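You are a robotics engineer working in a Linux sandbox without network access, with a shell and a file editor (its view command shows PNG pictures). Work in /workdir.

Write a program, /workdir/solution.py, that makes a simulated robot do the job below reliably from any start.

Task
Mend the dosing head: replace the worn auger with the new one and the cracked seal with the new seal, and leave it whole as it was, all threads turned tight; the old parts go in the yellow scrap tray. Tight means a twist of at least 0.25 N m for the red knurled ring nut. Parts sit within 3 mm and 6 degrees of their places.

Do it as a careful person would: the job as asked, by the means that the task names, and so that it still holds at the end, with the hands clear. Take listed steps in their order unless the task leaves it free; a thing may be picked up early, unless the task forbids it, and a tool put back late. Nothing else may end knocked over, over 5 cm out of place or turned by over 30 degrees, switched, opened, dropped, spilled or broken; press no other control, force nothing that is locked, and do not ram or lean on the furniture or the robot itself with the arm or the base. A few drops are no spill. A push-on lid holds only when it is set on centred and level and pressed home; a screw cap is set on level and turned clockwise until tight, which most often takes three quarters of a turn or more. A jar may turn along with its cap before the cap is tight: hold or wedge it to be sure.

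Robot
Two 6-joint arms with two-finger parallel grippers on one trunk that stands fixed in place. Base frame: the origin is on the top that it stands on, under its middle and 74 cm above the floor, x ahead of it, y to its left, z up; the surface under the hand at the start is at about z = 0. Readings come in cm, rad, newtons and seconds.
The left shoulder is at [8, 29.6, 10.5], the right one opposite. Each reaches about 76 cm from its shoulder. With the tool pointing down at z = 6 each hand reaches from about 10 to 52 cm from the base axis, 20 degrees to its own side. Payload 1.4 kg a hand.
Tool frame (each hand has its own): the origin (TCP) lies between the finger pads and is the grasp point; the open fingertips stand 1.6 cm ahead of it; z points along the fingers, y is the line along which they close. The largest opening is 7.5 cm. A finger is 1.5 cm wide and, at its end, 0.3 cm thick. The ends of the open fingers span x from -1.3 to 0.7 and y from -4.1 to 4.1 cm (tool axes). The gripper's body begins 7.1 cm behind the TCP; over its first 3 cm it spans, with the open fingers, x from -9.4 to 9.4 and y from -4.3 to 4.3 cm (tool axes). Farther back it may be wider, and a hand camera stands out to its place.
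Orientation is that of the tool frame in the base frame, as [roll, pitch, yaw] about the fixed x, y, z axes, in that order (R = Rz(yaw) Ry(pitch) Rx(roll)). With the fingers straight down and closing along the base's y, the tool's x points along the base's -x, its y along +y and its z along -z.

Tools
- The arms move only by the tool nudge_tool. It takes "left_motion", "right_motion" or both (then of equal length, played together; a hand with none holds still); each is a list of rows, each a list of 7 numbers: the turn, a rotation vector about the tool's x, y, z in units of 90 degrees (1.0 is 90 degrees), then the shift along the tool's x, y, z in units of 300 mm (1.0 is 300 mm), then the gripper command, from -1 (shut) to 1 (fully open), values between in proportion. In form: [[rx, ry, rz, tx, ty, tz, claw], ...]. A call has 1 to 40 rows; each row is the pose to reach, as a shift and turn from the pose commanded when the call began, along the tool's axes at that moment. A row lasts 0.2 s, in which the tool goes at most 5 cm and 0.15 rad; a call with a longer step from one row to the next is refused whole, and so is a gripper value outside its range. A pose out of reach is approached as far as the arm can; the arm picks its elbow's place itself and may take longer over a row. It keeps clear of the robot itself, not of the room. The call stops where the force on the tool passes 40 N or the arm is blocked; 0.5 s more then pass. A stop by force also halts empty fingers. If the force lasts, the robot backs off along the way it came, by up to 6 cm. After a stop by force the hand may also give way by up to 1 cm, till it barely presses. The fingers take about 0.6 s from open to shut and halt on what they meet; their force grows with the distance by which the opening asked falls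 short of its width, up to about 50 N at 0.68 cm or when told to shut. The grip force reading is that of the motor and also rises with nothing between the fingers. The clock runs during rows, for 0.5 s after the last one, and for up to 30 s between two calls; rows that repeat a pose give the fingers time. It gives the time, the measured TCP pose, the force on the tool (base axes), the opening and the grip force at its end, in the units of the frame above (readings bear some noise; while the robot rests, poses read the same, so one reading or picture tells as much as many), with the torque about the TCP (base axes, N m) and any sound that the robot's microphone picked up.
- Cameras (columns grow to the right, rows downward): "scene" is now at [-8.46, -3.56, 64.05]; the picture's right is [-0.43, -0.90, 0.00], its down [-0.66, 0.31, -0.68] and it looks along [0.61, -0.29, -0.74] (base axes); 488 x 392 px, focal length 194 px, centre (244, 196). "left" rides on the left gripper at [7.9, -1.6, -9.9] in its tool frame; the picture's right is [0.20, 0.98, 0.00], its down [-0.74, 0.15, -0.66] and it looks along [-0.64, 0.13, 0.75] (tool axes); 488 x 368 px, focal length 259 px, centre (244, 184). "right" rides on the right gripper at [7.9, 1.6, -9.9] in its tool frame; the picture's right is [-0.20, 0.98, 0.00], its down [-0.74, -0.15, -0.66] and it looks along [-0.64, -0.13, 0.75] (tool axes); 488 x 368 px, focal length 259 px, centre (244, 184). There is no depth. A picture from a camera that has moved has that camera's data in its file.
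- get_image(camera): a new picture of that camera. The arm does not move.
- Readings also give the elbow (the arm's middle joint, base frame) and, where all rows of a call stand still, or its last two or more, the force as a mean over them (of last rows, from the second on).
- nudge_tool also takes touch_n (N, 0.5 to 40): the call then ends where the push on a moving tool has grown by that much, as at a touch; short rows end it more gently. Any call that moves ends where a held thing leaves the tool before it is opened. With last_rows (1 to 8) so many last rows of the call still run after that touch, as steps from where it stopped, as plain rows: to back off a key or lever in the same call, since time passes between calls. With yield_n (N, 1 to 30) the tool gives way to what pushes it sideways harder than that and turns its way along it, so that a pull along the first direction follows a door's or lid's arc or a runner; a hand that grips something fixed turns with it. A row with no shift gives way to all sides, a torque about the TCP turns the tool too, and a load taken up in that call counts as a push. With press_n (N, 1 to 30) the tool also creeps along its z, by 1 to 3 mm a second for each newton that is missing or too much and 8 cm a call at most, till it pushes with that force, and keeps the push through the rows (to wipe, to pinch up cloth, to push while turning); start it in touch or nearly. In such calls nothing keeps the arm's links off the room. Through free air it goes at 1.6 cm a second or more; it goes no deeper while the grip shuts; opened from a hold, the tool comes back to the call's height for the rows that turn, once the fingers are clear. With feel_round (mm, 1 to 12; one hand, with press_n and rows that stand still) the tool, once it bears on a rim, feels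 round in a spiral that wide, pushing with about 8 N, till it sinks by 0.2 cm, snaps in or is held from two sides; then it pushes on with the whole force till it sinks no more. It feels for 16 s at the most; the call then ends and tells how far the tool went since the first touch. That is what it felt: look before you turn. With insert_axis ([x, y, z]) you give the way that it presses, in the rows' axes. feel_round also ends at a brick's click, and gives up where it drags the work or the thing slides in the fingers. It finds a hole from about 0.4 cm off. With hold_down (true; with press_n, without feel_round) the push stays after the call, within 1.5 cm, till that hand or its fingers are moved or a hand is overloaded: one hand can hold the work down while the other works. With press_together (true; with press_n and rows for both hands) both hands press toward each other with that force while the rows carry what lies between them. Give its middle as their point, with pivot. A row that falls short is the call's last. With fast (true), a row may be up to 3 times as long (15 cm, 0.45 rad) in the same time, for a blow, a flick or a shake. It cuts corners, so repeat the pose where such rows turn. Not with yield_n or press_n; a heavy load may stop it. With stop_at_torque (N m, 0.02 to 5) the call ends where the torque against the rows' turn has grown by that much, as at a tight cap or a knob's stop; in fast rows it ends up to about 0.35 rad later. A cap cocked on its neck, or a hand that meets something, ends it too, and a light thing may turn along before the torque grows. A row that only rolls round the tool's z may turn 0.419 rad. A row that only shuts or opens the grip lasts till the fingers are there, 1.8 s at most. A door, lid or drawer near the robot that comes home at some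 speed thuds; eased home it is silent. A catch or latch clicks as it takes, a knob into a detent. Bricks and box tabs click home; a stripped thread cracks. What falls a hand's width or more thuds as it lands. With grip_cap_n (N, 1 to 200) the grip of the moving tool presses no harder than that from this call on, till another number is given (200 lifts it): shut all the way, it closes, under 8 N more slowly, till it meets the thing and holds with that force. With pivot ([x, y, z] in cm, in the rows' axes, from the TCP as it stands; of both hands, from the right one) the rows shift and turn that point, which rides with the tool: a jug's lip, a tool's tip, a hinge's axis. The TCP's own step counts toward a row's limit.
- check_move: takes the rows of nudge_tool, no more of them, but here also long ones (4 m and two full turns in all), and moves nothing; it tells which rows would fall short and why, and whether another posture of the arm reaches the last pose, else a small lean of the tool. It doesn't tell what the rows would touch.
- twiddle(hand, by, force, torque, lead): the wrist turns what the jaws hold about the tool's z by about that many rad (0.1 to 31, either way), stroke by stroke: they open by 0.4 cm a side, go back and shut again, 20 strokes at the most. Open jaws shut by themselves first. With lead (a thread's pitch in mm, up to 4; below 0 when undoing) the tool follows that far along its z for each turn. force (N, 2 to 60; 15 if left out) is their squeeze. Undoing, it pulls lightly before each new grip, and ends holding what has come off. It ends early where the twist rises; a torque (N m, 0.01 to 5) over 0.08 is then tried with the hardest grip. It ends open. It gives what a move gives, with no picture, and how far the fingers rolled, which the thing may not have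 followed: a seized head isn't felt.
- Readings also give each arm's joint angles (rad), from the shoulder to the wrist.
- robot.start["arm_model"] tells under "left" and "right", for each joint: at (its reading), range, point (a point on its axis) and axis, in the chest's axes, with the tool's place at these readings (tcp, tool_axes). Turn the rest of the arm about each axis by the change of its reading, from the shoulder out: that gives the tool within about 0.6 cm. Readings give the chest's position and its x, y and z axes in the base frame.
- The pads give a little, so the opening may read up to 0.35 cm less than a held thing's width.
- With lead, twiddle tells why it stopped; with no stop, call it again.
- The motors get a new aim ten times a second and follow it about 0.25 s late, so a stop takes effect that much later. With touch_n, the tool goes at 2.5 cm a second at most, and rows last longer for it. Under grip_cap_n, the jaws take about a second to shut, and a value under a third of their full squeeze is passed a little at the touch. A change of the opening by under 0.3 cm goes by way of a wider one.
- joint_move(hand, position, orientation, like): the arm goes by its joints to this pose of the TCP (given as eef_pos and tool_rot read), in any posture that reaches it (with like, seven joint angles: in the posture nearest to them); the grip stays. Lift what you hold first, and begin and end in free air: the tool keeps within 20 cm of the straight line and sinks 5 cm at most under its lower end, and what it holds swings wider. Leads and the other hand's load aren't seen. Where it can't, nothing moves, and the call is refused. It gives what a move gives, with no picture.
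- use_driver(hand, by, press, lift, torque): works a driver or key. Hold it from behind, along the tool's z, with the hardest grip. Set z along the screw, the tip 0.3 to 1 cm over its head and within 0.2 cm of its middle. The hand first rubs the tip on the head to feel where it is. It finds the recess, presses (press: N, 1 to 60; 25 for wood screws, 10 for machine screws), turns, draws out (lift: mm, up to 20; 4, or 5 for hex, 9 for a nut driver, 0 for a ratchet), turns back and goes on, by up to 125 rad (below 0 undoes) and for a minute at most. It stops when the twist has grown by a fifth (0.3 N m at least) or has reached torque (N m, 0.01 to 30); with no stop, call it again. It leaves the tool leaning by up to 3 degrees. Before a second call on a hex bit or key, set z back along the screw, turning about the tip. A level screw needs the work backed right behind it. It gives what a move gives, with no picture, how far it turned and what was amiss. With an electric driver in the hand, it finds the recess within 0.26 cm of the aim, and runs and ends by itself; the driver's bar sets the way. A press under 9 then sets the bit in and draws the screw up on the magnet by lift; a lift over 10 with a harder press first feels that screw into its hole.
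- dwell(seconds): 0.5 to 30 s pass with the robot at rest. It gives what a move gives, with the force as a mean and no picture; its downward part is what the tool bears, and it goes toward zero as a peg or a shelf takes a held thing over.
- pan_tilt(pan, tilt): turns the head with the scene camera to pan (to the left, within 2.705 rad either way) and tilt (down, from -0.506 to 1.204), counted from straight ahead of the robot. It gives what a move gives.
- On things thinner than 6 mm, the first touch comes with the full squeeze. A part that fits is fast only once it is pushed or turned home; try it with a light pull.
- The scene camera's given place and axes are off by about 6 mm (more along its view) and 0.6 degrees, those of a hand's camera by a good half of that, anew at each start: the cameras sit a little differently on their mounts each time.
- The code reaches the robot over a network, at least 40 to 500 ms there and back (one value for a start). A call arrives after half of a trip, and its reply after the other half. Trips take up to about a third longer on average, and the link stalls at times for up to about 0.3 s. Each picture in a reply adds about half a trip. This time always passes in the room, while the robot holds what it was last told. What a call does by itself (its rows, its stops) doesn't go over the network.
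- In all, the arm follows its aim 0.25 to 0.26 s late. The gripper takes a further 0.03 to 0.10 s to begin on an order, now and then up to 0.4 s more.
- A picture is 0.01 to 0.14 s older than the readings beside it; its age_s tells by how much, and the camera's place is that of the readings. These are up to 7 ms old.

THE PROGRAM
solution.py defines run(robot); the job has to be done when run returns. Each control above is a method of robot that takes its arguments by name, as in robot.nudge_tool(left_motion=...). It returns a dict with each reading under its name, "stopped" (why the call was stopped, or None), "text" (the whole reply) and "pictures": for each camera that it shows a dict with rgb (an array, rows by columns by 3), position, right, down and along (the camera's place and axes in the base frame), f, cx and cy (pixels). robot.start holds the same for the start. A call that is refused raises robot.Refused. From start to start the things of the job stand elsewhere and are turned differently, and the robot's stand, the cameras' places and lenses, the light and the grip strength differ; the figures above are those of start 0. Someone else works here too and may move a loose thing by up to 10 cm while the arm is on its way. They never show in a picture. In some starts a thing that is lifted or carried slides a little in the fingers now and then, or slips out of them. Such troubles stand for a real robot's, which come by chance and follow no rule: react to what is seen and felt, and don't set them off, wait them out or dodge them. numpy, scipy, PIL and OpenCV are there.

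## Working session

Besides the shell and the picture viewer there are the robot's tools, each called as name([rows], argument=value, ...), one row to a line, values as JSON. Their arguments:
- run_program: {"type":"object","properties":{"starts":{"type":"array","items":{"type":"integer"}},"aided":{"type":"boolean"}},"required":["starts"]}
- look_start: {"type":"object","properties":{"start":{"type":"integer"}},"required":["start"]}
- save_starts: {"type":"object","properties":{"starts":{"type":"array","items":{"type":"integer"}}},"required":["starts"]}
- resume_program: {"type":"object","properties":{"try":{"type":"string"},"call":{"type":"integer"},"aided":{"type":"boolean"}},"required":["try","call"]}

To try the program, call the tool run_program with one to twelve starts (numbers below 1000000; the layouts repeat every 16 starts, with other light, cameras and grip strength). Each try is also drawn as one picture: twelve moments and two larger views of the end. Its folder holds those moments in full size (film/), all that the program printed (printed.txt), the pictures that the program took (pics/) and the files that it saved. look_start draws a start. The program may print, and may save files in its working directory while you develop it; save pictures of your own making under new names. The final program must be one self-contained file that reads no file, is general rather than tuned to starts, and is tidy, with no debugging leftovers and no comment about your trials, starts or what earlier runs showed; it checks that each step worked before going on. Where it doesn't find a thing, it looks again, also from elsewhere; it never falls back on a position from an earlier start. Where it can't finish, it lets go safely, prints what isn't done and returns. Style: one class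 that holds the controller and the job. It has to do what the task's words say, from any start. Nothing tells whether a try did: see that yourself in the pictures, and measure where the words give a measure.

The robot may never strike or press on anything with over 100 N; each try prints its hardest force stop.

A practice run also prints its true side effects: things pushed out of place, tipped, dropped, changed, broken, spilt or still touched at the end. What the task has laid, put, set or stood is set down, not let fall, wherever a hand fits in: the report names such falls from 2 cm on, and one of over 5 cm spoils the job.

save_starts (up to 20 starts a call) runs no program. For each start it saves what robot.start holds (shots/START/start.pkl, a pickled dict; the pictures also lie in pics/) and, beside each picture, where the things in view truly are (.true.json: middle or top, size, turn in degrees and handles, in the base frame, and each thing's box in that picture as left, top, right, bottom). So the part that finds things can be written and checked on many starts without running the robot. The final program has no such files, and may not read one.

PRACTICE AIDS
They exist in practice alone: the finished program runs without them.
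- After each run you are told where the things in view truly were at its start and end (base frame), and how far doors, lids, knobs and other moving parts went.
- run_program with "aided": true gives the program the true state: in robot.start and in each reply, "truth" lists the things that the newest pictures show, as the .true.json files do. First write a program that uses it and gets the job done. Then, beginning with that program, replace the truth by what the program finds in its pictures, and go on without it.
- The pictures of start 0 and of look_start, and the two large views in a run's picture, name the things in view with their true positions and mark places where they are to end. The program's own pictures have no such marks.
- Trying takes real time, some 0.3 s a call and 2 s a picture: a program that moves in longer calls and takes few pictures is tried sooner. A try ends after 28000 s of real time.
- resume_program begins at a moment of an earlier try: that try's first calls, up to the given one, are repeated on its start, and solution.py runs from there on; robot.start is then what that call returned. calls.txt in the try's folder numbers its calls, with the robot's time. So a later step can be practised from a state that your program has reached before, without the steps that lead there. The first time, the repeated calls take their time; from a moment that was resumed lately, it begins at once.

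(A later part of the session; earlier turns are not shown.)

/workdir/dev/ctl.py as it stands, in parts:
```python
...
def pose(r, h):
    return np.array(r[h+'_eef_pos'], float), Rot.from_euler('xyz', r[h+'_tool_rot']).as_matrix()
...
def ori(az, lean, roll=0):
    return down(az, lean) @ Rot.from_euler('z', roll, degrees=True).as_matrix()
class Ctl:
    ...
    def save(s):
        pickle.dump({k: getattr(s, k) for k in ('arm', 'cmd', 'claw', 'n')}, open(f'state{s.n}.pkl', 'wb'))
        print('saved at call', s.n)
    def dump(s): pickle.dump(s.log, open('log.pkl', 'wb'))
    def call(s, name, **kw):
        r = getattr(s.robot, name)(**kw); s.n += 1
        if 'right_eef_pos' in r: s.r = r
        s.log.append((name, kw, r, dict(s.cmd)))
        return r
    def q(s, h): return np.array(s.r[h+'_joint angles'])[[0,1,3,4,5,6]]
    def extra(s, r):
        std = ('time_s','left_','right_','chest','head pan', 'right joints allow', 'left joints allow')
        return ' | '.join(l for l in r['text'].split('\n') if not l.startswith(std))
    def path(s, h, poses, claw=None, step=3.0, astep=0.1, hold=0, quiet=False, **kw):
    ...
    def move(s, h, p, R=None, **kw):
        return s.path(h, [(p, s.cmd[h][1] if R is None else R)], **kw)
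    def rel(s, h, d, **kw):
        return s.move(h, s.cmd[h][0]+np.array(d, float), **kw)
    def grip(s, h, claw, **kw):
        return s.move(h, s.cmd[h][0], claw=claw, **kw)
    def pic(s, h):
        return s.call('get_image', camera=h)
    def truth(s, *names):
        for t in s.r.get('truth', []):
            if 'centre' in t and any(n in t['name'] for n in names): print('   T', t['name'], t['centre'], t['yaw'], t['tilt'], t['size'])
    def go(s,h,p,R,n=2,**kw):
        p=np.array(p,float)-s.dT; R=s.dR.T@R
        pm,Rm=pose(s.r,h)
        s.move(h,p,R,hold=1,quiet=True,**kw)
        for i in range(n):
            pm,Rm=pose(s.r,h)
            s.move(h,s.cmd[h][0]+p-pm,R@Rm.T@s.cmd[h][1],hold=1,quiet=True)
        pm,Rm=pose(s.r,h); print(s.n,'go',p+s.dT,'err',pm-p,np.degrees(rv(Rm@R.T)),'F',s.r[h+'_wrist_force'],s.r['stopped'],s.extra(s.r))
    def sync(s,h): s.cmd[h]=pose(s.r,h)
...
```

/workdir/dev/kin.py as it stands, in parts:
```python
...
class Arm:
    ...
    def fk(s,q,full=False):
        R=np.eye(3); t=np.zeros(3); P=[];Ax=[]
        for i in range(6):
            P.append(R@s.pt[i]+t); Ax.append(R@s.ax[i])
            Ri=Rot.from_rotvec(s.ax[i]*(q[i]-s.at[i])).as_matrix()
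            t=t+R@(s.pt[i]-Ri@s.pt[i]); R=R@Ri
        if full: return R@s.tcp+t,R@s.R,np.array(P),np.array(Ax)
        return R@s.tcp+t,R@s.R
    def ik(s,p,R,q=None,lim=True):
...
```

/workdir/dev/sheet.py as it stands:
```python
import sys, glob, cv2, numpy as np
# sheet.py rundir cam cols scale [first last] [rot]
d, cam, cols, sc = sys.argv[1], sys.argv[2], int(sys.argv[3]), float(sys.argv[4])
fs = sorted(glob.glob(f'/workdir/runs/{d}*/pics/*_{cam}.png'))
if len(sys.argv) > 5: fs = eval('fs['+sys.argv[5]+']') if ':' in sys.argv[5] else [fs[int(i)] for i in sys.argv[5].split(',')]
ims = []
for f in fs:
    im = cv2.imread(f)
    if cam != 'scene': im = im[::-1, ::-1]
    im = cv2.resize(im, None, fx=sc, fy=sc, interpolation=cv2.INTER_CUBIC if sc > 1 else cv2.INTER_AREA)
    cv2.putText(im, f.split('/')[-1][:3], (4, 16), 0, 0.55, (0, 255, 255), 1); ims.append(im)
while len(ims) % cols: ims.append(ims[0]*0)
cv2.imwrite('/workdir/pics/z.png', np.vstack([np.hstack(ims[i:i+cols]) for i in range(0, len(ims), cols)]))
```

resume_program(try="004_start7", call=23, aided=true)

```text
start 7: the program ran to its end; ended at 173 s after 30 calls; force stops 3, the hardest at 56 N; side effects: none; picture: runs/005_start7/film.png
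truly, at the start (base frame, cm): new seal middle [44.6, -15.1, 0.4], turned 55.0 degrees; dosing tube middle [33.6, -20.2, 10.4], turned -45.0 degrees; new auger middle [39.9, -42.6, 1.0], turned 118.0 degrees; red knurled ring nut middle [33.6, -20.2, 6.1], turned -45.0 degrees; yellow scrap tray top [18.7, -4.6, 0.4], turned -45.0 degrees; nail brush middle [38.9, 29.0, 1.7], turned -53.0 degrees; auger holder middle [49.5, -28.3, 1.3], turned -45.0 degrees; torch middle [26.2, 38.9, 2.2], turned -31.0 degrees; leaflet middle [54.9, -2.8, 13.3], turned -44.0 degrees; yellow scrap tray middle [18.7, -4.6, 1.8], turned -45.0 degrees
truly, at the end (base frame, cm): new seal middle [44.6, -15.1, 0.4], turned 55.0 degrees; dosing tube middle [33.6, -20.2, 10.4], turned -43.0 degrees; new auger middle [39.9, -42.6, 1.0], turned 118.0 degrees; red knurled ring nut middle [33.6, -20.2, 6.6], turned 93.0 degrees; yellow scrap tray top [18.7, -4.6, 0.4], turned -45.0 degrees; nail brush middle [38.9, 29.0, 1.7], turned -53.0 degrees; auger holder middle [49.5, -28.3, 1.3], turned -45.0 degrees; yellow scrap tray middle [18.7, -4.6, 1.8], turned -45.0 degrees; torch middle [26.2, 38.9, 2.2], turned -31.0 degrees; leaflet middle [54.9, -2.8, 13.3], turned -44.0 degrees
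gs are from after the stop); the commanded pose is now the measured one stops so far: 3, the hardest at 56 N | stopped in row 6 (right hand): the force on the tool passed its limit at 56 N (the readings are from after the stop); the commanded pose is now the measured one
   T dosing tube [33.6, -20.5, 10.6] -43.0 7 [4.1, 4.1, 7.2]
   T red knurled ring nut [33.6, -20.2, 6.6] 91.0 0 [5.7, 5.7, 3.4]
43 right [ 33.46 -21.34   7.85] err [0.11 0.28 5.06] [-1.63 -0.33  1.13] F [-2.6, 2.3, 2.0] gap 2.83 55.9 stopped in row 3 (right hand): the force on the tool changed by as much as was asked; the commanded pose now lies on the row's line, as far along as the tool got stops so far: 3, the hardest at 56 N | stopped in row 3 (right hand): the force on the tool changed by as much as was asked; the commanded pose now lies on the row's line, as far along as the tool got
   T dosing tube [33.6, -20.5, 10.6] -42.0 7 [4.1, 4.1, 7.2]
   T red knurled ring nut [33.6, -20.2, 6.6] 92.0 0 [5.7, 5.7, 3.4]
45 right [ 33.57 -21.06  12.91] err [0.   0.02 0.02] [-0.13 -0.01  0.18] F [-0.9, 0.1, -1.2] gap 7.52 0.1 None stops so far: 3, the hardest at 56 N
46 right [ 33.57 -21.06  21.91] err [0.74 0.08 0.27] [ 0.27 -2.16  0.13] F [-0.7, -0.1, -1.1] gap 7.52 0.0 None stops so far: 3, the hardest at 56 N
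   T dosing tube [33.6, -20.2, 10.4] -43.0 0 [4.1, 4.1, 7.2]
   T red knurled ring nut [33.6, -20.2, 6.6] 93.0 0 [5.7, 5.7, 3.4]
saved at call 47
48 right [ 29.6 -21.6  15. ] err [0.18 0.34 0.21] [ 2.09 -0.21 -1.18] F [-1.3, -0.5, -0.6] gap 7.52 0.0 None stops so far: 3, the hardest at 56 N
   T new seal [44.6, -15.1, 0.4] 55.0 0 [4.1, 4.1, 0.8]
   T dosing tube [33.6, -20.2, 10.4] -43.0 0 [4.1, 4.1, 7.2]
   T new auger [39.9, -42.6, 1.0] 118.0 90 [1.9, 1.9, 7.6]
   T red knurled ring nut [33.6, -20.2, 6.6] 93.0 0 [5.7, 5.7, 3.4]
   T worn auger [33.6, -20.2, 9.5] -45.0 0 [1.9, 1.9, 7.6]
   T nail brush [38.9, 29.0, 1.7] -53.0 0 [9.5, 3.6, 3.4]
   T torch [26.2, 38.9, 2.2] -31.0 0 [16.7, 4.4, 4.4]
   T yellow scrap tray [18.7, -4.6, 1.8] -45.0 0 [17.0, 13.0, 3.5]
   T auger holder [49.5, -28.3, 1.3] -45.0 0 [7.2, 6.8, 2.6]
   T leaflet [54.9, -2.8, 13.3] -44.0 0 [42.0, 19.3, 26.5]
50 right [ 30.6 -21.2  10. ] err [-1.07 -0.29 -0.19] [-0.21  4.68 -1.02] F [1.6, 0.3, 0.5] gap 7.52 0.0 None stops so far: 3, the hardest at 56 N
52 right [ 33.6 -20.2   8. ] err [-0.79 -0.22 -0.06] [ 0.59  2.41 -0.97] F [0.1, -0.2, 0.1] gap 7.52 0.1 None stops so far: 3, the hardest at 56 N
saved at call 53
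```

```bash
cd /workdir; cut -c1-330 runs/005_start7/printed.txt | head -32; python3 dev/sheet.py 005 right 4 0.9 0:4
```

```text
25 right [ 33.48 -20.17  12.82] err [ 0.43  0.08 -1.01] [ 0.04 -0.2   0.11] F [-0.2, -0.6, 0.2] gap 7.49 0.0 None 
 [32.41, -20.45, 12.88] [ 0.09  3.96 -4.36] 144.5
29 go [ 33.6 -20.2  12.7] err [0.   0.03 0.05] [ 0.21 -0.19  0.12] F [0.3, 0.1, 1.1] None 
31 right [ 33.67 -19.84  11.6 ] err [ 0.05 -0.18  0.71] [ 0.34 -0.68 -0.85] F [-0.7, -1.3, 1.4] gap 2.65 56.6 None 
   T dosing tube [33.6, -20.0, 10.4] -44.0 1 [4.1, 4.1, 7.2]
   T red knurled ring nut [33.6, -20.2, 6.6] 90.0 0 [5.7, 5.7, 3.4]
saved at call 32
33 right [ 33.67 -19.84  15.3 ] err [-0.03 -0.31 -2.45] [-0.89  1.86 -0.87] F [2.9, -1.5, -14.8] gap 2.63 56.5 None 
   T new seal [44.6, -15.1, 0.4] 55.0 0 [4.1, 4.1, 0.8]
   T dosing tube [33.5, -20.1, 10.9] -42.0 1 [4.1, 4.1, 7.2]
   T new auger [39.9, -42.6, 1.0] 118.0 90 [1.9, 1.9, 7.6]
   T red knurled ring nut [33.6, -20.2, 6.6] 91.0 0 [5.7, 5.7, 3.4]
   T auger holder [49.5, -28.3, 1.3] -45.0 0 [7.2, 6.8, 2.6]
35 right [ 33.67 -19.84  19.  ] err [-0.08 -0.33 -5.93] [-2.72  6.74 -0.86] F [6.5, -0.2, -33.9] gap 2.64 55.6 None 
   T new seal [44.6, -15.1, 0.4] 55.0 0 [4.1, 4.1, 0.8]
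   T dosing tube [33.5, -20.1, 10.9] -41.0 0 [4.1, 4.1, 7.2]
   T new auger [39.9, -42.6, 1.0] 118.0 90 [1.9, 1.9, 7.6]
   T red knurled ring nut [33.6, -20.2, 6.6] 92.0 0 [5.7, 5.7, 3.4]
   T auger holder [49.5, -28.3, 1.3] -45.0 0 [7.2, 6.8, 2.6]
37 right [ 33.67 -19.84  22.7 ] err [-0.04 -0.32 -9.51] [-3.56  9.12 -0.83] F [3.0, -0.7, -20.3] gap 2.61 56.3 stopped in row 3 (right hand): the force on the tool passed its limit at 42 N (the readings are from after the stop); the commanded pose is now the measured one stops so far: 1, the hardest at 42 N | stopped in row 3 (r
   T new seal [44.6, -15.1, 0.4] 55.0 0 [4.1, 4.1, 0.8]
   T dosing tube [33.5, -20.1, 10.9] -40.0 0 [4.1, 4.1, 7.2]
   T new auger [39.9, -42.6, 1.0] 118.0 90 [1.9, 1.9, 7.6]
   T red knurled ring nut [33.6, -20.2, 6.6] 93.0 0 [5.7, 5.7, 3.4]
   T auger holder [49.5, -28.3, 1.3] -45.0 0 [7.2, 6.8, 2.6]
39 right [ 26. -34.  23.] err [  7.57  12.9  -10.12] [ 6.15  6.1  24.16] F [0.8, 2.9, -0.3] gap 2.66 56.4 stopped in row 5 (right hand): the force on the tool passed its limit at 46 N (the readings are from after the stop); the commanded pose is now the measured one stops so far: 2, the hardest at 46 N | stopped in row 5 (right 
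   T new seal [44.6, -15.1, 0.4] 55.0 0 [4.1, 4.1, 0.8]
   T dosing tube [33.5, -20.5, 10.6] -46.0 7 [4.1, 4.1, 7.2]
   T new auger [39.9, -42.6, 1.0] 118.0 90 [1.9, 1.9, 7.6]
   T red knurled ring nut [33.6, -20.2, 6.6] 88.0 0 [5.7, 5.7, 3.4]
   T auger holder [49.5, -28.3, 1.3] -45.0 0 [7.2, 6.8, 2.6]
41 right [ 26. -34.   9.] err [ 7.46 12.66  3.85] [15.07 -9.94 23.9 ] F [-2.7, 3.8, -1.0] gap 2.95 54.5 stopped in row 6 (right hand): the force on the tool passed its limit at 56 N (the readings are from after the stop); the commanded pose is now the measured one stops so far: 3, the hardest at 56 N | stopped in row 6 (right ha
```

View /workdir/pics/z.png

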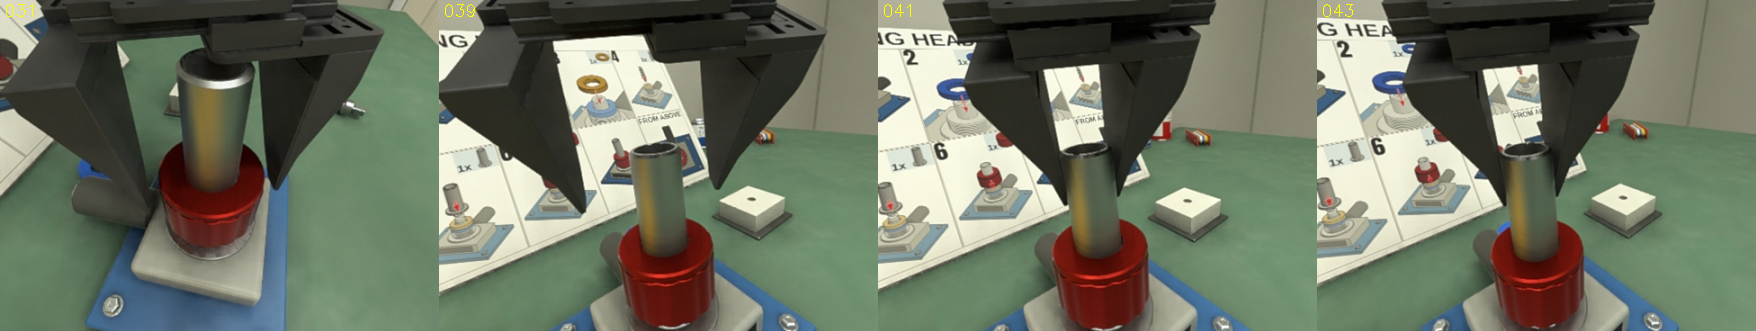

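```bash
cd /workdir; sed -i "s/return ' | '.join(l for l in r\['text'\].split('\\\\n') if not l.startswith(std))/return ' | '.join(l[:200] for l in r['text'].split('\\\\n') if not l.startswith(std+('stop',)))/" dev/ctl.py; grep -n "' | '" dev/ctl.py; cat > solution.py <<'EOF'
import sys; sys.path.insert(0, '/workdir/dev')
from ctl import *
def run(robot):
    c = Ctl(robot,'/workdir/runs/004_start7/state11.pkl'); h='right'; c.n=23
    try:
        for i in range(6):
            t=time.time()
            r=c.call('twiddle',hand=h,by=-3.14,force=40,lead=-2); print(r['stopped'],c.extra(r), r['right_eef_pos'], r['right_tool_rot'], r['right_finger_gap'], r['right_wrist_force'], r['right_torque'],r['time_s'],time.time()-t)
            t=time.time(); c.pic(h); c.truth('nut','tube'); print(time.time()-t)
            if r['right_finger_gap']<6: break
    finally:
        c.dump()
EOF
```

```text
32:        return ' | '.join(l[:200] for l in r['text'].split('\n') if not l.startswith(std+('stop',)))
```

resume_program(try="004_start7", call=23, aided=true)

```text
start 7: the program ran to its end; ended at 317 s after 12 calls; force stops 0; side effects: none; picture: runs/006_start7/film.png
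truly, at the start (base frame, cm): new seal middle [44.6, -15.1, 0.4], turned 55.0 degrees; dosing tube middle [33.6, -20.2, 10.4], turned -45.0 degrees; new auger middle [39.9, -42.6, 1.0], turned 118.0 degrees; red knurled ring nut middle [33.6, -20.2, 6.1], turned -45.0 degrees; yellow scrap tray top [18.7, -4.6, 0.4], turned -45.0 degrees; nail brush middle [38.9, 29.0, 1.7], turned -53.0 degrees; auger holder middle [49.5, -28.3, 1.3], turned -45.0 degrees; torch middle [26.2, 38.9, 2.2], turned -31.0 degrees; leaflet middle [54.9, -2.8, 13.3], turned -44.0 degrees; yellow scrap tray middle [18.7, -4.6, 1.8], turned -45.0 degrees
truly, at the end (base frame, cm): new seal middle [44.6, -15.1, 0.4], turned 55.0 degrees; dosing tube middle [33.6, -20.2, 10.4], turned 141.0 degrees; new auger middle [39.9, -42.6, 1.0], turned 118.0 degrees; red knurled ring nut middle [33.6, -20.2, 6.7], turned 37.0 degrees; worn auger middle [33.6, -20.2, 9.5], turned -45.0 degrees; yellow scrap tray top [18.7, -4.6, 0.4], turned -45.0 degrees; nail brush middle [38.9, 29.0, 1.7], turned -53.0 degrees; auger holder middle [49.5, -28.3, 1.3], turned -45.0 degrees; torch middle [26.2, 38.9, 2.2], turned -31.0 degrees; yellow scrap tray middle [18.7, -4.6, 1.8], turned -45.0 degrees; leaflet middle [54.9, -2.8, 13.3], turned -44.0 degrees
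None fingers rolled: -3.142 | strokes: 3 [33.58, -20.2, 7.95] [-3.072, -0.049, 2.682] 7.49 [-0.4, -0.5, 0.3] [-0.01, 0.0, 0.03] 171.7 23.39521336555481
   T dosing tube [33.6, -20.1, 10.4] -45.0 0 [4.1, 4.1, 7.2]
   T red knurled ring nut [33.6, -20.2, 6.6] -97.0 0 [5.7, 5.7, 3.4]
1.6297523975372314
None fingers rolled: -3.142 | strokes: 3 [33.36, -20.35, 8.16] [-3.086, -0.063, 2.661] 7.48 [-1.2, -0.5, -1.1] [0.01, -0.03, 0.03] 202.5 25.900171518325806
   T dosing tube [33.6, -20.2, 10.4] -14.0 0 [4.1, 4.1, 7.2]
   T red knurled ring nut [33.6, -20.2, 6.7] 77.0 0 [5.7, 5.7, 3.4]
1.4430785179138184
None fingers rolled: -3.142 | strokes: 3 [33.36, -20.27, 8.67] [-3.089, -0.068, 2.513] 7.24 [-1.2, -1.2, -1.4] [0.04, -0.05, 0.0] 228.1 24.24778461456299
   T dosing tube [33.6, -20.2, 10.4] -6.0 0 [4.1, 4.1, 7.2]
   T red knurled ring nut [33.6, -20.2, 6.7] -113.0 0 [5.7, 5.7, 3.4]
1.5610201358795166
None fingers rolled: -3.142 | strokes: 3 [33.51, -20.2, 8.98] [-3.096, -0.073, 2.351] 7.24 [0.4, -0.1, -0.4] [0.02, 0.0, 0.01] 253.0 23.734660148620605
   T dosing tube [33.6, -20.2, 10.4] 71.0 0 [4.1, 4.1, 7.2]
   T red knurled ring nut [33.6, -20.2, 6.7] 56.0 0 [5.7, 5.7, 3.4]
1.5393893718719482
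None fingers rolled: -3.142 | strokes: 3 [33.31, -20.24, 9.28] [-3.089, -0.089, 2.218] 7.23 [-2.3, -0.6, -1.5] [0.04, -0.02, 0.03] 277.8 22.97828769683838
   T dosing tube [33.6, -20.2, 10.4] 118.0 0 [4.1, 4.1, 7.2]
   T red knurled ring nut [33.6, -20.2, 6.7] -134.0 0 [5.7, 5.7, 3.4]
1.5956668853759766
None fingers rolled: -3.142 | strokes: 3 [33.55, -20.55, 9.6] [-3.107, -0.101, 2.262] 7.51 [-1.7, 0.4, -1.2] [-0.01, -0.02, 0.02] 316.6 28.36648392677307
   T dosing tube [33.6, -20.2, 10.4] 141.0 0 [4.1, 4.1, 7.2]
   T red knurled ring nut [33.6, -20.2, 6.7] 37.0 0 [5.7, 5.7, 3.4]
1.5510802268981934
```

```bash
cd /workdir; tail -13 runs/006_start7/calls.txt | head -8; cat > solution.py <<'EOF'
import sys; sys.path.insert(0, '/workdir/dev')
from ctl import *
def run(robot):
    c = Ctl(robot,'/workdir/runs/004_start7/state11.pkl'); h='right'; c.n=29
    try:
        H = np.array([33.6, -20.2, 0])
        c.call('dwell',seconds=0.5); c.sync(h)
        c.rel(h,[0,0,5])
        c.move(h,H+[-0.1,0.3,13],ori(19.5,30))
        c.dT=np.array([0,-0.3,0.4])
        c.go(h,H+[0,0,12.7],ori(19.5,30))
        c.grip(h,-1); c.truth('nut','tube')
        c.save()
        for i in range(3):
            r=c.rel(h,[0,0,3.9],step=1,touch_n=15); c.pic(h); c.truth('nut','tube','worn','crack','ring')
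            if r['stopped']: return
        c.move(h,[26,-34,23],ori(-11,30)); 
        c.move(h,[26,-34,9],ori(-11,30)); c.pic(h); c.truth('nut','tube')
        c.rel(h,[0,0,-5],touch_n=6,step=1); c.pic(h); c.truth('nut','tube')
        c.grip(h,1); c.rel(h,[0,0,9]); c.pic(h); c.truth('nut','tube')
        c.save()
        c.move(h,H+[-4,-1.4,15],ori(19.5,15)); c.pic(h); c.truth('auger','seal','ring','')
        c.move(h,H+[-3,-1,10],ori(19.5,30)); c.pic(h)
        c.move(h,H+[0,0,8],ori(19.5,30)); c.pic(h)
        c.save()
    finally:
        c.dump()
EOF
```

```text
23 140.3 s get_image
24 171.7 s twiddle
25 172.0 s get_image
26 202.5 s twiddle
27 202.9 s get_image
28 228.1 s twiddle
29 228.5 s get_image
30 253.0 s twiddle
```

resume_program(try="006_start7", call=29, aided=true)

```text
start 7: the program ran to its end; ended at 264 s after 27 calls; force stops 0; side effects: none; picture: runs/007_start7/film.png
truly, at the start (base frame, cm): new seal middle [44.6, -15.1, 0.4], turned 55.0 degrees; dosing tube middle [33.6, -20.2, 10.4], turned -45.0 degrees; new auger middle [39.9, -42.6, 1.0], turned 118.0 degrees; red knurled ring nut middle [33.6, -20.2, 6.1], turned -45.0 degrees; yellow scrap tray top [18.7, -4.6, 0.4], turned -45.0 degrees; nail brush middle [38.9, 29.0, 1.7], turned -53.0 degrees; auger holder middle [49.5, -28.3, 1.3], turned -45.0 degrees; torch middle [26.2, 38.9, 2.2], turned -31.0 degrees; leaflet middle [54.9, -2.8, 13.3], turned -44.0 degrees; yellow scrap tray middle [18.7, -4.6, 1.8], turned -45.0 degrees
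truly, at the end (base frame, cm): new seal middle [44.6, -15.1, 0.4], turned 55.0 degrees; brass backing ring middle [33.5, -20.2, 6.4], turned -43.0 degrees; dosing tube middle [25.2, -33.8, 3.6], turned -57.0 degrees; new auger middle [39.9, -42.6, 1.0], turned 118.0 degrees; red knurled ring nut middle [25.2, -33.8, 1.7], turned -144.0 degrees; worn auger middle [33.6, -20.2, 9.5], turned -45.0 degrees; cracked seal middle [33.5, -20.2, 5.6], turned -43.0 degrees; yellow scrap tray top [18.7, -4.6, 0.4], turned -45.0 degrees; nail brush middle [38.9, 29.0, 1.7], turned -53.0 degrees; auger holder middle [49.5, -28.3, 1.3], turned -45.0 degrees; torch middle [26.2, 38.9, 2.2], turned -31.0 degrees; yellow scrap tray middle [18.7, -4.6, 1.8], turned -45.0 degrees; leaflet middle [54.9, -2.8, 13.3], turned -44.0 degrees
, 4.1, 0.8]
41 right [ 33.34 -19.68  22.97] err [-0.19 -0.45 -0.51] [-1.25  0.76 -1.25] F [-0.9, -1.6, -5.0] gap 2.73 55.5 None 
   T brass backing ring [33.5, -20.2, 6.4] -43.0 0 [4.1, 4.1, 0.8]
   T dosing tube [32.8, -20.2, 20.6] -25.0 3 [4.1, 4.1, 7.2]
   T red knurled ring nut [32.8, -20.3, 16.3] -113.0 3 [5.7, 5.7, 3.4]
43 right [ 26. -34.  23.] err [ 0.11 -0.03  0.16] [-0.54  0.5  -1.54] F [1.3, -0.5, -0.8] gap 2.73 55.3 None 
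44 right [ 26. -34.   9.] err [-1.42  0.23 -0.29] [ 0.44  4.33 -1.24] F [1.2, 1.1, -2.2] gap 2.73 55.8 None 
   T dosing tube [24.4, -33.6, 6.8] -57.0 4 [4.1, 4.1, 7.2]
   T red knurled ring nut [24.2, -33.6, 2.5] -144.0 4 [5.7, 5.7, 3.4]
46 right [ 26. -34.   4.] err [-0.6   0.11  4.04] [ 0.12  2.   -1.16] F [1.3, 0.2, 0.4] gap 2.73 55.2 None right hand out of reach, approached as far as the arm can: row 2 (row 2: the arm would meet the robot's body; short by 0.9 cm and 0.0 rad)
   T dosing tube [25.3, -33.8, 6.2] -57.0 1 [4.1, 4.1, 7.2]
   T red knurled ring nut [25.3, -33.8, 1.9] -144.0 1 [5.7, 5.7, 3.4]
48 right [ 26. -34.   4.] err [-0.07  0.06  4.31] [-0.21  0.37 -1.05] F [1.0, -0.7, 2.0] gap 7.49 0.1 None 
49 right [ 26. -34.  13.] err [ 0.76 -0.13  4.21] [-0.76 -2.85 -1.12] F [-0.6, 0.1, -0.9] gap 7.49 0.1 None 
   T dosing tube [25.2, -33.8, 3.6] -57.0 0 [4.1, 4.1, 7.2]
   T red knurled ring nut [25.2, -33.8, 1.7] -144.0 0 [5.7, 5.7, 3.4]
saved at call 50
51 right [ 29.6 -21.6  15. ] err [ 0.18 -0.16  3.84] [-0.18 -1.46 -1.48] F [-1.9, -0.2, -1.6] gap 7.49 0.1 None 
   T new seal [44.6, -15.1, 0.4] 55.0 0 [4.1, 4.1, 0.8]
   T brass backing ring [33.5, -20.2, 6.4] -43.0 0 [4.1, 4.1, 0.8]
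   T dosing tube [25.2, -33.8, 3.6] -57.0 0 [4.1, 4.1, 7.2]
   T new auger [39.9, -42.6, 1.0] 118.0 90 [1.9, 1.9, 7.6]
   T red knurled ring nut [25.2, -33.8, 1.7] -144.0 0 [5.7, 5.7, 3.4]
   T worn auger [33.6, -20.2, 9.5] -45.0 0 [1.9, 1.9, 7.6]
   T cracked seal [33.5, -20.2, 5.6] -43.0 0 [4.1, 4.1, 0.8]
   T nail brush [38.9, 29.0, 1.7] -53.0 0 [9.5, 3.6, 3.4]
   T torch [26.2, 38.9, 2.2] -31.0 0 [16.7, 4.4, 4.4]
   T yellow scrap tray [18.7, -4.6, 1.8] -45.0 0 [17.0, 13.0, 3.5]
   T auger holder [49.5, -28.3, 1.3] -45.0 0 [7.2, 6.8, 2.6]
   T leaflet [54.9, -2.8, 13.3] -44.0 0 [42.0, 19.3, 26.5]
53 right [ 30.6 -21.2  10. ] err [-0.78 -0.48  3.99] [-1.37  2.84 -1.62] F [0.3, -0.8, 1.0] gap 7.49 0.0 None 
55 right [ 33.6 -20.2   8. ] err [-0.36 -0.23  4.62] [-0.38  0.09 -1.38] F [0.6, -0.1, 0.5] gap 7.49 0.2 None 
saved at call 56
```

```bash
cd /workdir; ls runs/007_start7/pics/*right.png | wc -l; python3 -c "
import cv2, numpy as np,glob
fs=sorted(glob.glob('runs/007_start7/pics/*right.png'))
def L(n): return cv2.imread(fs[n])[::-1,::-1]
def Z(im,x,y,w,h,s): return cv2.resize(im[y:y+h,x:x+w],None,fx=s,fy=s,interpolation=cv2.INTER_CUBIC)
top=np.hstack([L(-8),L(-7),L(-5)]); top=np.pad(top,((0,0),(0,1680-top.shape[1]),(0,0)))
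cv2.imwrite('pics/z.png',np.vstack([top,np.hstack([Z(L(-3),170,190,140,178,4),Z(L(-2),170,190,140,178,4),Z(L(-1),170,190,140,178,4)])]))
"
```

```text
10
```

View /workdir/pics/z.png

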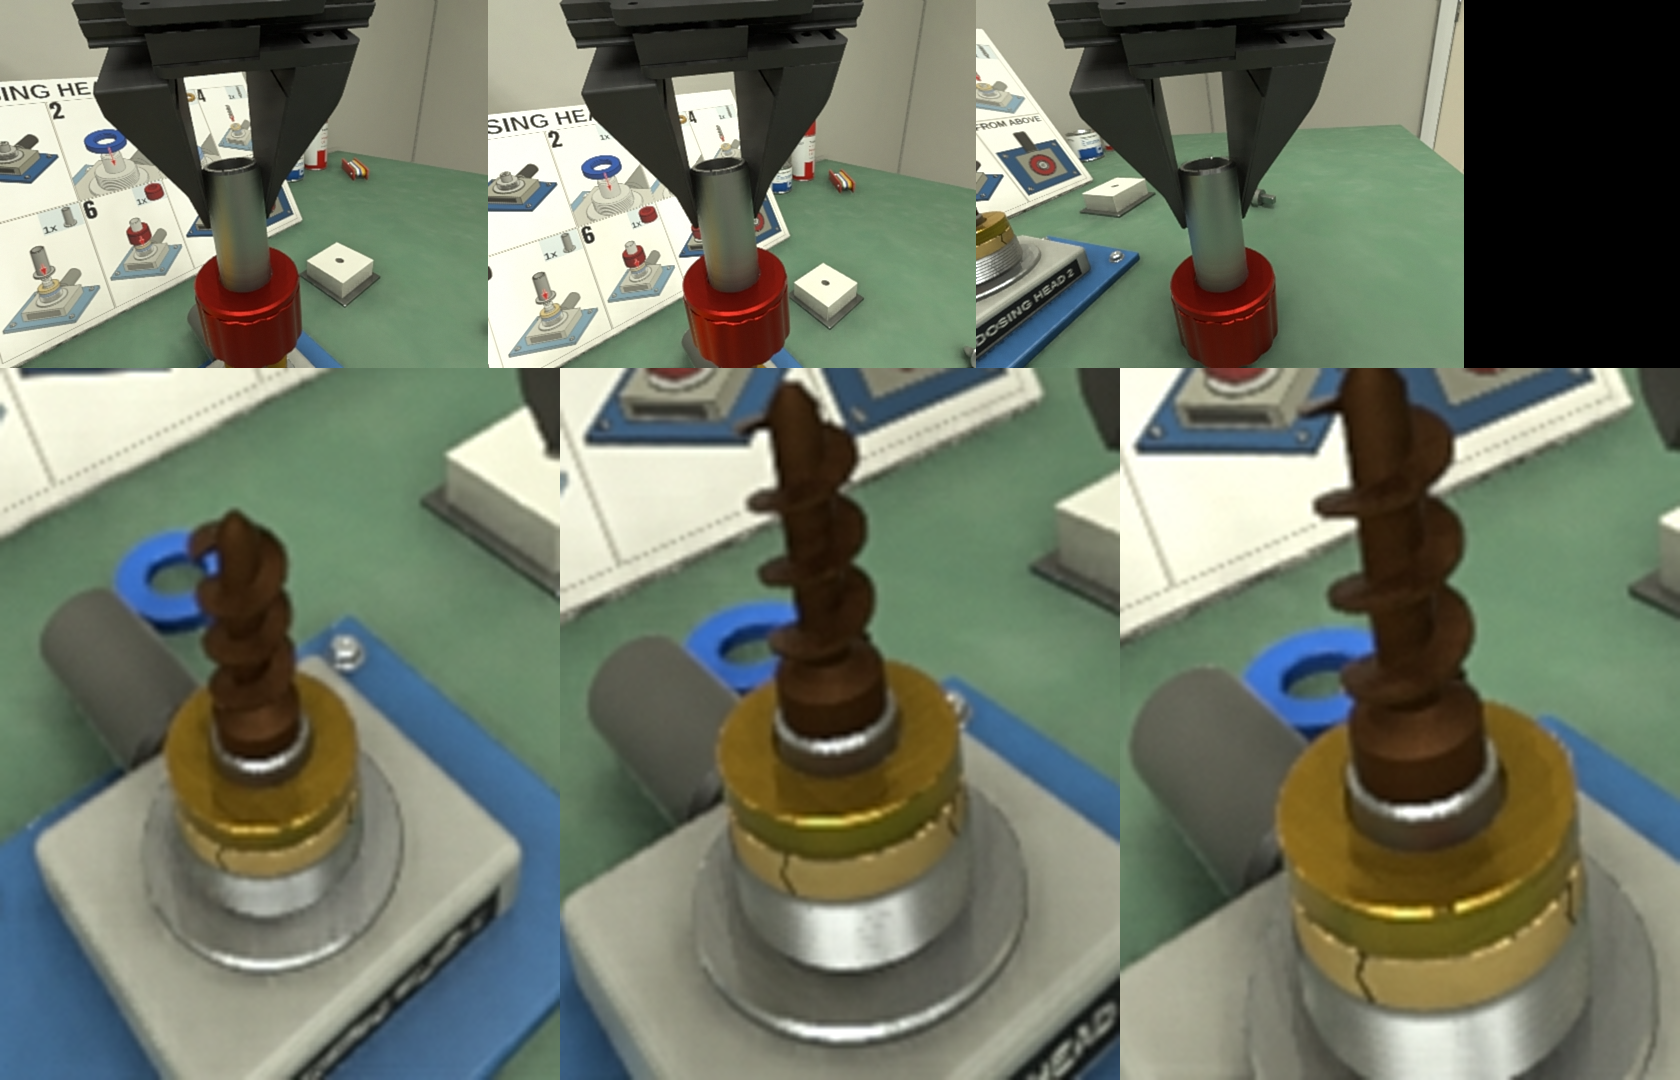

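```bash
cd /workdir; cat > solution.py <<'EOF'
import sys; sys.path.insert(0, '/workdir/dev')
from ctl import *
def run(robot):
    c = Ctl(robot); h='right'; A=c.arm[h]; out=[]
    try:
        c.move(h,[36,-33,14],ori(0,10),quiet=True)
        q0,_=A.ik(np.array([34,-33,12.]),ori(-6,10))
        def to(d,hold=0,**kw):
            c.path(h,[A.fk(q0+d)],quiet=True,hold=hold,**kw)
            p,R=pose(c.r,h); qm,_=A.ik(p,R,c.q(h))
            out.append((c.r['time_s'],q0+d,qm,c.q(h),c.r[h+'_wrist_force'],c.r[h+'_torque']))
        s=np.array([1,1,1,1,1,1.])
        to(-0.1*s); to(0*s); to(0*s); to(0*s,hold=10)
        for k in range(1,11): to(-0.008*k*s)
        for k in range(9,-1,-1): to(-0.008*k*s)
        for k in range(1,5): to(0.002*k*s)
        to(-0.1*s); to(-0.1*s,hold=5); to(0*s,step=0.3,astep=0.02); to(-0.1*s,step=0.3,astep=0.02)
        for amp in (0.04,0.07):
          for side in (-1,1):
            to(0.08*side*s)
            c.path(h,[A.fk(q0+amp*(1-k/10)*(-1)**k*s) for k in range(10)],quiet=True,astep=0.149,step=4.9); to(0*s)
    finally:
        for t,qc,qm,qr,F,T in out: print(t,np.round((qc-q0)*1000)[0],np.round((qm-qc)*1000),F,T)
        pickle.dump(out,open('out.pkl','wb'))
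EOF
```

```text
(no output)
```

run_program(starts=[7,3])

```text
start 7: the program ran to its end; ended at 78 s after 45 calls; force stops 0; side effects: none; picture: runs/008_start7/film.png
truly, at the start (base frame, cm): new seal middle [44.6, -15.1, 0.4], turned 55.0 degrees; dosing tube middle [33.6, -20.2, 10.4], turned -45.0 degrees; new auger middle [39.9, -42.6, 1.0], turned 118.0 degrees; red knurled ring nut middle [33.6, -20.2, 6.1], turned -45.0 degrees; yellow scrap tray top [18.7, -4.6, 0.4], turned -45.0 degrees; nail brush middle [38.9, 29.0, 1.7], turned -53.0 degrees; auger holder middle [49.5, -28.3, 1.3], turned -45.0 degrees; torch middle [26.2, 38.9, 2.2], turned -31.0 degrees; leaflet middle [54.9, -2.8, 13.3], turned -44.0 degrees; yellow scrap tray middle [18.7, -4.6, 1.8], turned -45.0 degrees
truly, at the end (base frame, cm): new seal middle [44.6, -15.1, 0.4], turned 55.0 degrees; dosing tube middle [33.6, -20.2, 10.4], turned -45.0 degrees; new auger middle [39.9, -42.6, 1.0], turned 118.0 degrees; red knurled ring nut middle [33.6, -20.2, 6.1], turned -45.0 degrees; yellow scrap tray top [18.7, -4.6, 0.4], turned -45.0 degrees; nail brush middle [38.9, 29.0, 1.7], turned -53.0 degrees; auger holder middle [49.5, -28.3, 1.3], turned -45.0 degrees; torch middle [26.2, 38.9, 2.2], turned -31.0 degrees; leaflet middle [54.9, -2.8, 13.3], turned -44.0 degrees; yellow scrap tray middle [18.7, -4.6, 1.8], turned -45.0 degrees
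1.] [-0.6, 0.9, -0.8] [-0.05, 0.06, -0.03]
14.0 -40.0 [ 6. 24. 16. 19. 14. 11.] [0.0, 1.1, -1.5] [-0.03, 0.05, -0.06]
15.0 -48.0 [ 6. 17. 23. 16. 15. 11.] [-0.5, 0.6, -1.9] [0.02, 0.03, -0.04]
16.1 -56.0 [10. 14. 26. 14. 17. 15.] [-0.5, 0.6, -1.7] [-0.03, 0.03, -0.01]
17.1 -64.0 [ 7. 22. 19. 17. 18. 16.] [-0.3, 1.0, -1.8] [-0.01, 0.06, -0.03]
18.3 -72.0 [ 6. 23. 14. 20. 12. 11.] [-0.8, 1.1, -0.9] [-0.01, 0.04, -0.02]
19.3 -80.0 [ 6. 20. 21. 15. 13. 14.] [0.3, 0.3, -1.7] [-0.02, 0.01, -0.03]
20.4 -72.0 [-0. 12. 11.  6.  4.  4.] [0.2, 0.1, -0.8] [0.0, 0.01, -0.01]
21.4 -64.0 [-5.  5.  2. -0. -2. -1.] [1.0, -0.4, -0.2] [-0.03, 0.05, -0.01]
22.5 -56.0 [ -7.  -3.  -5.  -8. -11. -10.] [-0.3, -0.3, -0.8] [0.01, -0.04, 0.07]
23.5 -48.0 [-10. -10. -13. -16. -17. -15.] [1.4, 0.0, 1.3] [0.03, -0.08, 0.08]
24.6 -40.0 [ -6. -17. -14. -16. -14. -14.] [0.5, -0.6, 1.0] [0.0, -0.07, 0.05]
25.7 -32.0 [ -5. -18. -13. -18. -13. -15.] [-0.2, -0.9, 1.0] [0.02, -0.08, 0.01]
26.7 -24.0 [ -7. -14. -18. -13. -14. -17.] [-0.1, -0.5, 1.0] [0.0, -0.05, 0.06]
27.8 -16.0 [ -7. -15. -14. -15. -15. -15.] [0.1, 0.5, 1.2] [0.03, -0.05, 0.06]
28.8 -8.0 [-11. -15. -14. -16. -17. -13.] [-0.2, -0.6, 1.0] [0.01, -0.06, 0.01]
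29.8 0.0 [ -7. -14. -17. -12. -12. -13.] [-0.2, -0.3, 0.8] [0.03, -0.04, 0.03]
31.0 2.0 [ -5. -16. -10. -11. -12. -12.] [-1.4, -0.4, 1.5] [0.02, -0.01, 0.02]
32.0 4.0 [ -4. -10. -11.  -8. -11.  -9.] [-0.2, -0.8, 1.1] [0.03, -0.04, 0.02]
33.1 6.0 [ -6. -13. -11. -11. -13. -11.] [0.9, -0.5, 0.5] [0.02, 0.02, 0.04]
34.1 8.0 [ -2. -14. -13. -12. -10.  -8.] [0.6, -0.1, 1.6] [0.02, -0.04, 0.05]
35.8 -100.0 [ 6. 13. 23. 19. 19. 18.] [0.8, -0.4, -2.1] [0.01, 0.03, -0.06]
37.9 -100.0 [ 6. 13. 20. 12. 11. 12.] [0.6, -0.8, -1.4] [-0.02, 0.02, -0.03]
44.0 0.0 [ -4. -18. -15. -15. -14. -14.] [-0.2, -0.1, 0.8] [0.03, -0.04, 0.03]
50.2 -100.0 [ 8. 20. 17. 22. 16. 11.] [0.3, 0.8, -2.1] [-0.04, 0.06, -0.02]
51.2 -80.0 [-8. -2. -2. -2. -4. -9.] [-0.6, -0.1, -0.9] [0.02, -0.02, 0.02]
56.3 0.0 [ 3. -3.  4.  3.  1. -2.] [0.6, 1.4, 0.0] [0.01, 0.02, 0.0]
57.8 80.0 [ -5. -16. -14. -13. -16. -17.] [-0.4, 0.5, 0.1] [0.01, -0.02, 0.0]
62.5 0.0 [ 2.  2.  2.  1.  3. -3.] [0.0, 0.3, 0.3] [0.03, 0.0, -0.04]
64.0 -80.0 [ 7. 13. 23. 18. 22. 20.] [0.4, -0.7, -1.4] [-0.03, 0.07, -0.06]
70.5 0.0 [-0. -3.  1.  3.  4. -1.] [0.4, -0.4, -0.6] [0.01, 0.03, -0.01]
72.0 80.0 [ -9. -14. -14. -14. -18. -23.] [-0.1, -0.7, 0.3] [0.01, -0.03, 0.06]
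78.0 0.0 [-1. -7.  8.  3.  1. -2.] [-0.9, -0.1, 0.4] [-0.04, -0.02, 0.0]

start 3: the program ran to its end; ended at 72 s after 45 calls; force stops 0; side effects: none; picture: runs/008_start3/film.png
truly, at the start (base frame, cm): new seal middle [25.7, -36.6, 0.4], turned 88.0 degrees; dosing tube middle [33.6, -20.2, 10.4], turned -45.0 degrees; new auger middle [48.2, -16.1, 1.0], turned -97.0 degrees; red knurled ring nut middle [33.6, -20.2, 6.1], turned -45.0 degrees; yellow scrap tray top [18.7, -4.6, 0.4], turned -45.0 degrees; auger holder middle [49.5, -28.3, 1.3], turned -45.0 degrees; nail brush middle [38.9, 29.0, 1.7], turned -53.0 degrees; torch middle [26.2, 38.9, 2.2], turned -31.0 degrees; yellow scrap tray middle [18.7, -4.6, 1.8], turned -45.0 degrees; leaflet middle [56.2, 0.2, 13.3], turned -50.0 degrees
truly, at the end (base frame, cm): new seal middle [25.7, -36.6, 0.4], turned 88.0 degrees; dosing tube middle [33.6, -20.2, 10.4], turned -45.0 degrees; new auger middle [48.2, -16.1, 1.0], turned -97.0 degrees; red knurled ring nut middle [33.6, -20.2, 6.1], turned -45.0 degrees; yellow scrap tray top [18.7, -4.6, 0.4], turned -45.0 degrees; nail brush middle [38.9, 29.0, 1.7], turned -53.0 degrees; torch middle [26.2, 38.9, 2.2], turned -31.0 degrees; auger holder middle [49.5, -28.3, 1.3], turned -45.0 degrees; yellow scrap tray middle [18.7, -4.6, 1.8], turned -45.0 degrees; leaflet middle [56.2, 0.2, 13.3], turned -50.0 degrees
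5, -0.3, 0.1] [-0.02, 0.03, -0.02]
12.9 -40.0 [ 8. 21.  9. 16. 15. 11.] [0.9, -0.4, 0.4] [0.01, 0.04, -0.01]
13.8 -48.0 [10. 23. 15. 21. 15.  9.] [0.9, 0.2, -1.7] [-0.04, 0.04, -0.05]
14.7 -56.0 [10. 21. 16. 19. 17. 11.] [-0.4, 0.6, -1.7] [-0.02, 0.03, -0.04]
15.6 -64.0 [ 7. 19. 20. 20. 16.  6.] [0.0, 0.4, -1.2] [0.0, 0.02, -0.02]
16.6 -72.0 [ 9. 16. 21. 20. 16. 11.] [-0.6, 1.1, -1.1] [-0.01, 0.05, -0.06]
17.5 -80.0 [ 8. 16. 19. 21. 12.  8.] [-0.4, 0.6, -1.5] [-0.04, -0.01, -0.04]
18.4 -72.0 [-0.  5. 10. 13.  2. -3.] [-1.2, 0.7, -0.8] [-0.01, 0.03, -0.02]
19.4 -64.0 [ -5.  -3.   3.   4.  -5. -10.] [-0.3, 0.4, -0.1] [-0.01, 0.03, 0.02]
20.3 -56.0 [-11. -10.  -6.  -3. -12. -12.] [-0.6, -1.1, 0.3] [0.01, -0.03, 0.02]
21.2 -48.0 [-10. -17. -10. -10. -11. -11.] [0.0, -0.7, 1.5] [0.0, -0.03, 0.01]
22.1 -40.0 [-12. -18. -12. -15. -15. -16.] [0.0, -1.0, 1.1] [0.02, -0.07, -0.01]
23.1 -32.0 [-10. -17. -14. -14. -15. -13.] [0.6, -0.2, 0.9] [0.0, -0.05, 0.03]
24.0 -24.0 [ -7. -14. -16. -12. -10.  -8.] [-0.4, -0.2, 0.6] [-0.02, 0.0, 0.03]
24.9 -16.0 [ -5. -18. -15. -11. -11. -12.] [0.0, -0.9, 0.4] [0.0, -0.04, 0.03]
25.9 -8.0 [ -7. -14. -18.  -9. -14. -10.] [-1.1, -0.6, -0.1] [0.01, -0.04, 0.02]
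26.8 0.0 [ -5. -17. -13. -14. -14. -13.] [0.0, -0.9, 0.7] [0.01, -0.01, -0.01]
27.7 2.0 [ -5. -13. -13. -14. -11.  -8.] [-1.1, -0.8, 1.8] [0.01, 0.0, 0.04]
28.6 4.0 [ -6. -15. -13. -16. -11.  -7.] [0.0, -1.4, 1.2] [-0.02, -0.04, -0.03]
29.6 6.0 [ -8. -11. -12. -14. -13. -12.] [0.1, 0.1, -0.3] [0.01, -0.01, 0.0]
30.5 8.0 [ -7. -13. -13. -12. -12. -12.] [1.1, -0.1, 0.8] [0.04, -0.08, 0.04]
32.0 -100.0 [11. 18. 14. 28. 24. 17.] [-0.4, -0.3, -2.0] [0.03, 0.04, -0.03]
33.9 -100.0 [10. 19. 10. 24. 11. 11.] [0.8, 1.1, -1.0] [0.0, 0.08, -0.04]
39.9 0.0 [ -7. -15. -15. -14. -10. -13.] [-0.4, -0.3, 1.4] [0.03, -0.04, 0.04]
45.9 -100.0 [ 5. 19. 16. 24. 15.  8.] [-1.4, 0.5, -0.5] [-0.02, 0.05, -0.04]
46.8 -80.0 [-10.  -0.  -4.   5.  -6. -11.] [0.2, -1.0, 0.1] [0.05, 0.05, 0.02]
51.7 0.0 [ 5. -3. -3. 10.  2.  5.] [0.6, 0.2, 1.2] [0.02, 0.03, -0.02]
53.1 80.0 [ -2. -15.  -7. -20. -19. -14.] [0.3, -0.8, 0.4] [0.03, 0.01, 0.06]
57.6 0.0 [-2.  8. -7.  5.  1. -5.] [0.0, 0.0, -0.1] [-0.01, -0.01, 0.0]
58.9 -80.0 [11. 14. 20. 22. 24. 17.] [-0.6, 0.1, -0.8] [0.02, 0.06, 0.01]
65.2 0.0 [-1.  3. -1.  4.  1. -1.] [0.1, 0.6, -0.9] [0.01, 0.02, 0.03]
66.6 80.0 [-13. -23.  -2. -13. -17. -22.] [-0.6, -0.4, 1.1] [0.06, -0.05, 0.02]
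72.4 0.0 [-0. -0.  1.  4.  2. -0.] [1.1, -0.2, -0.1] [-0.01, 0.04, -0.01]
```

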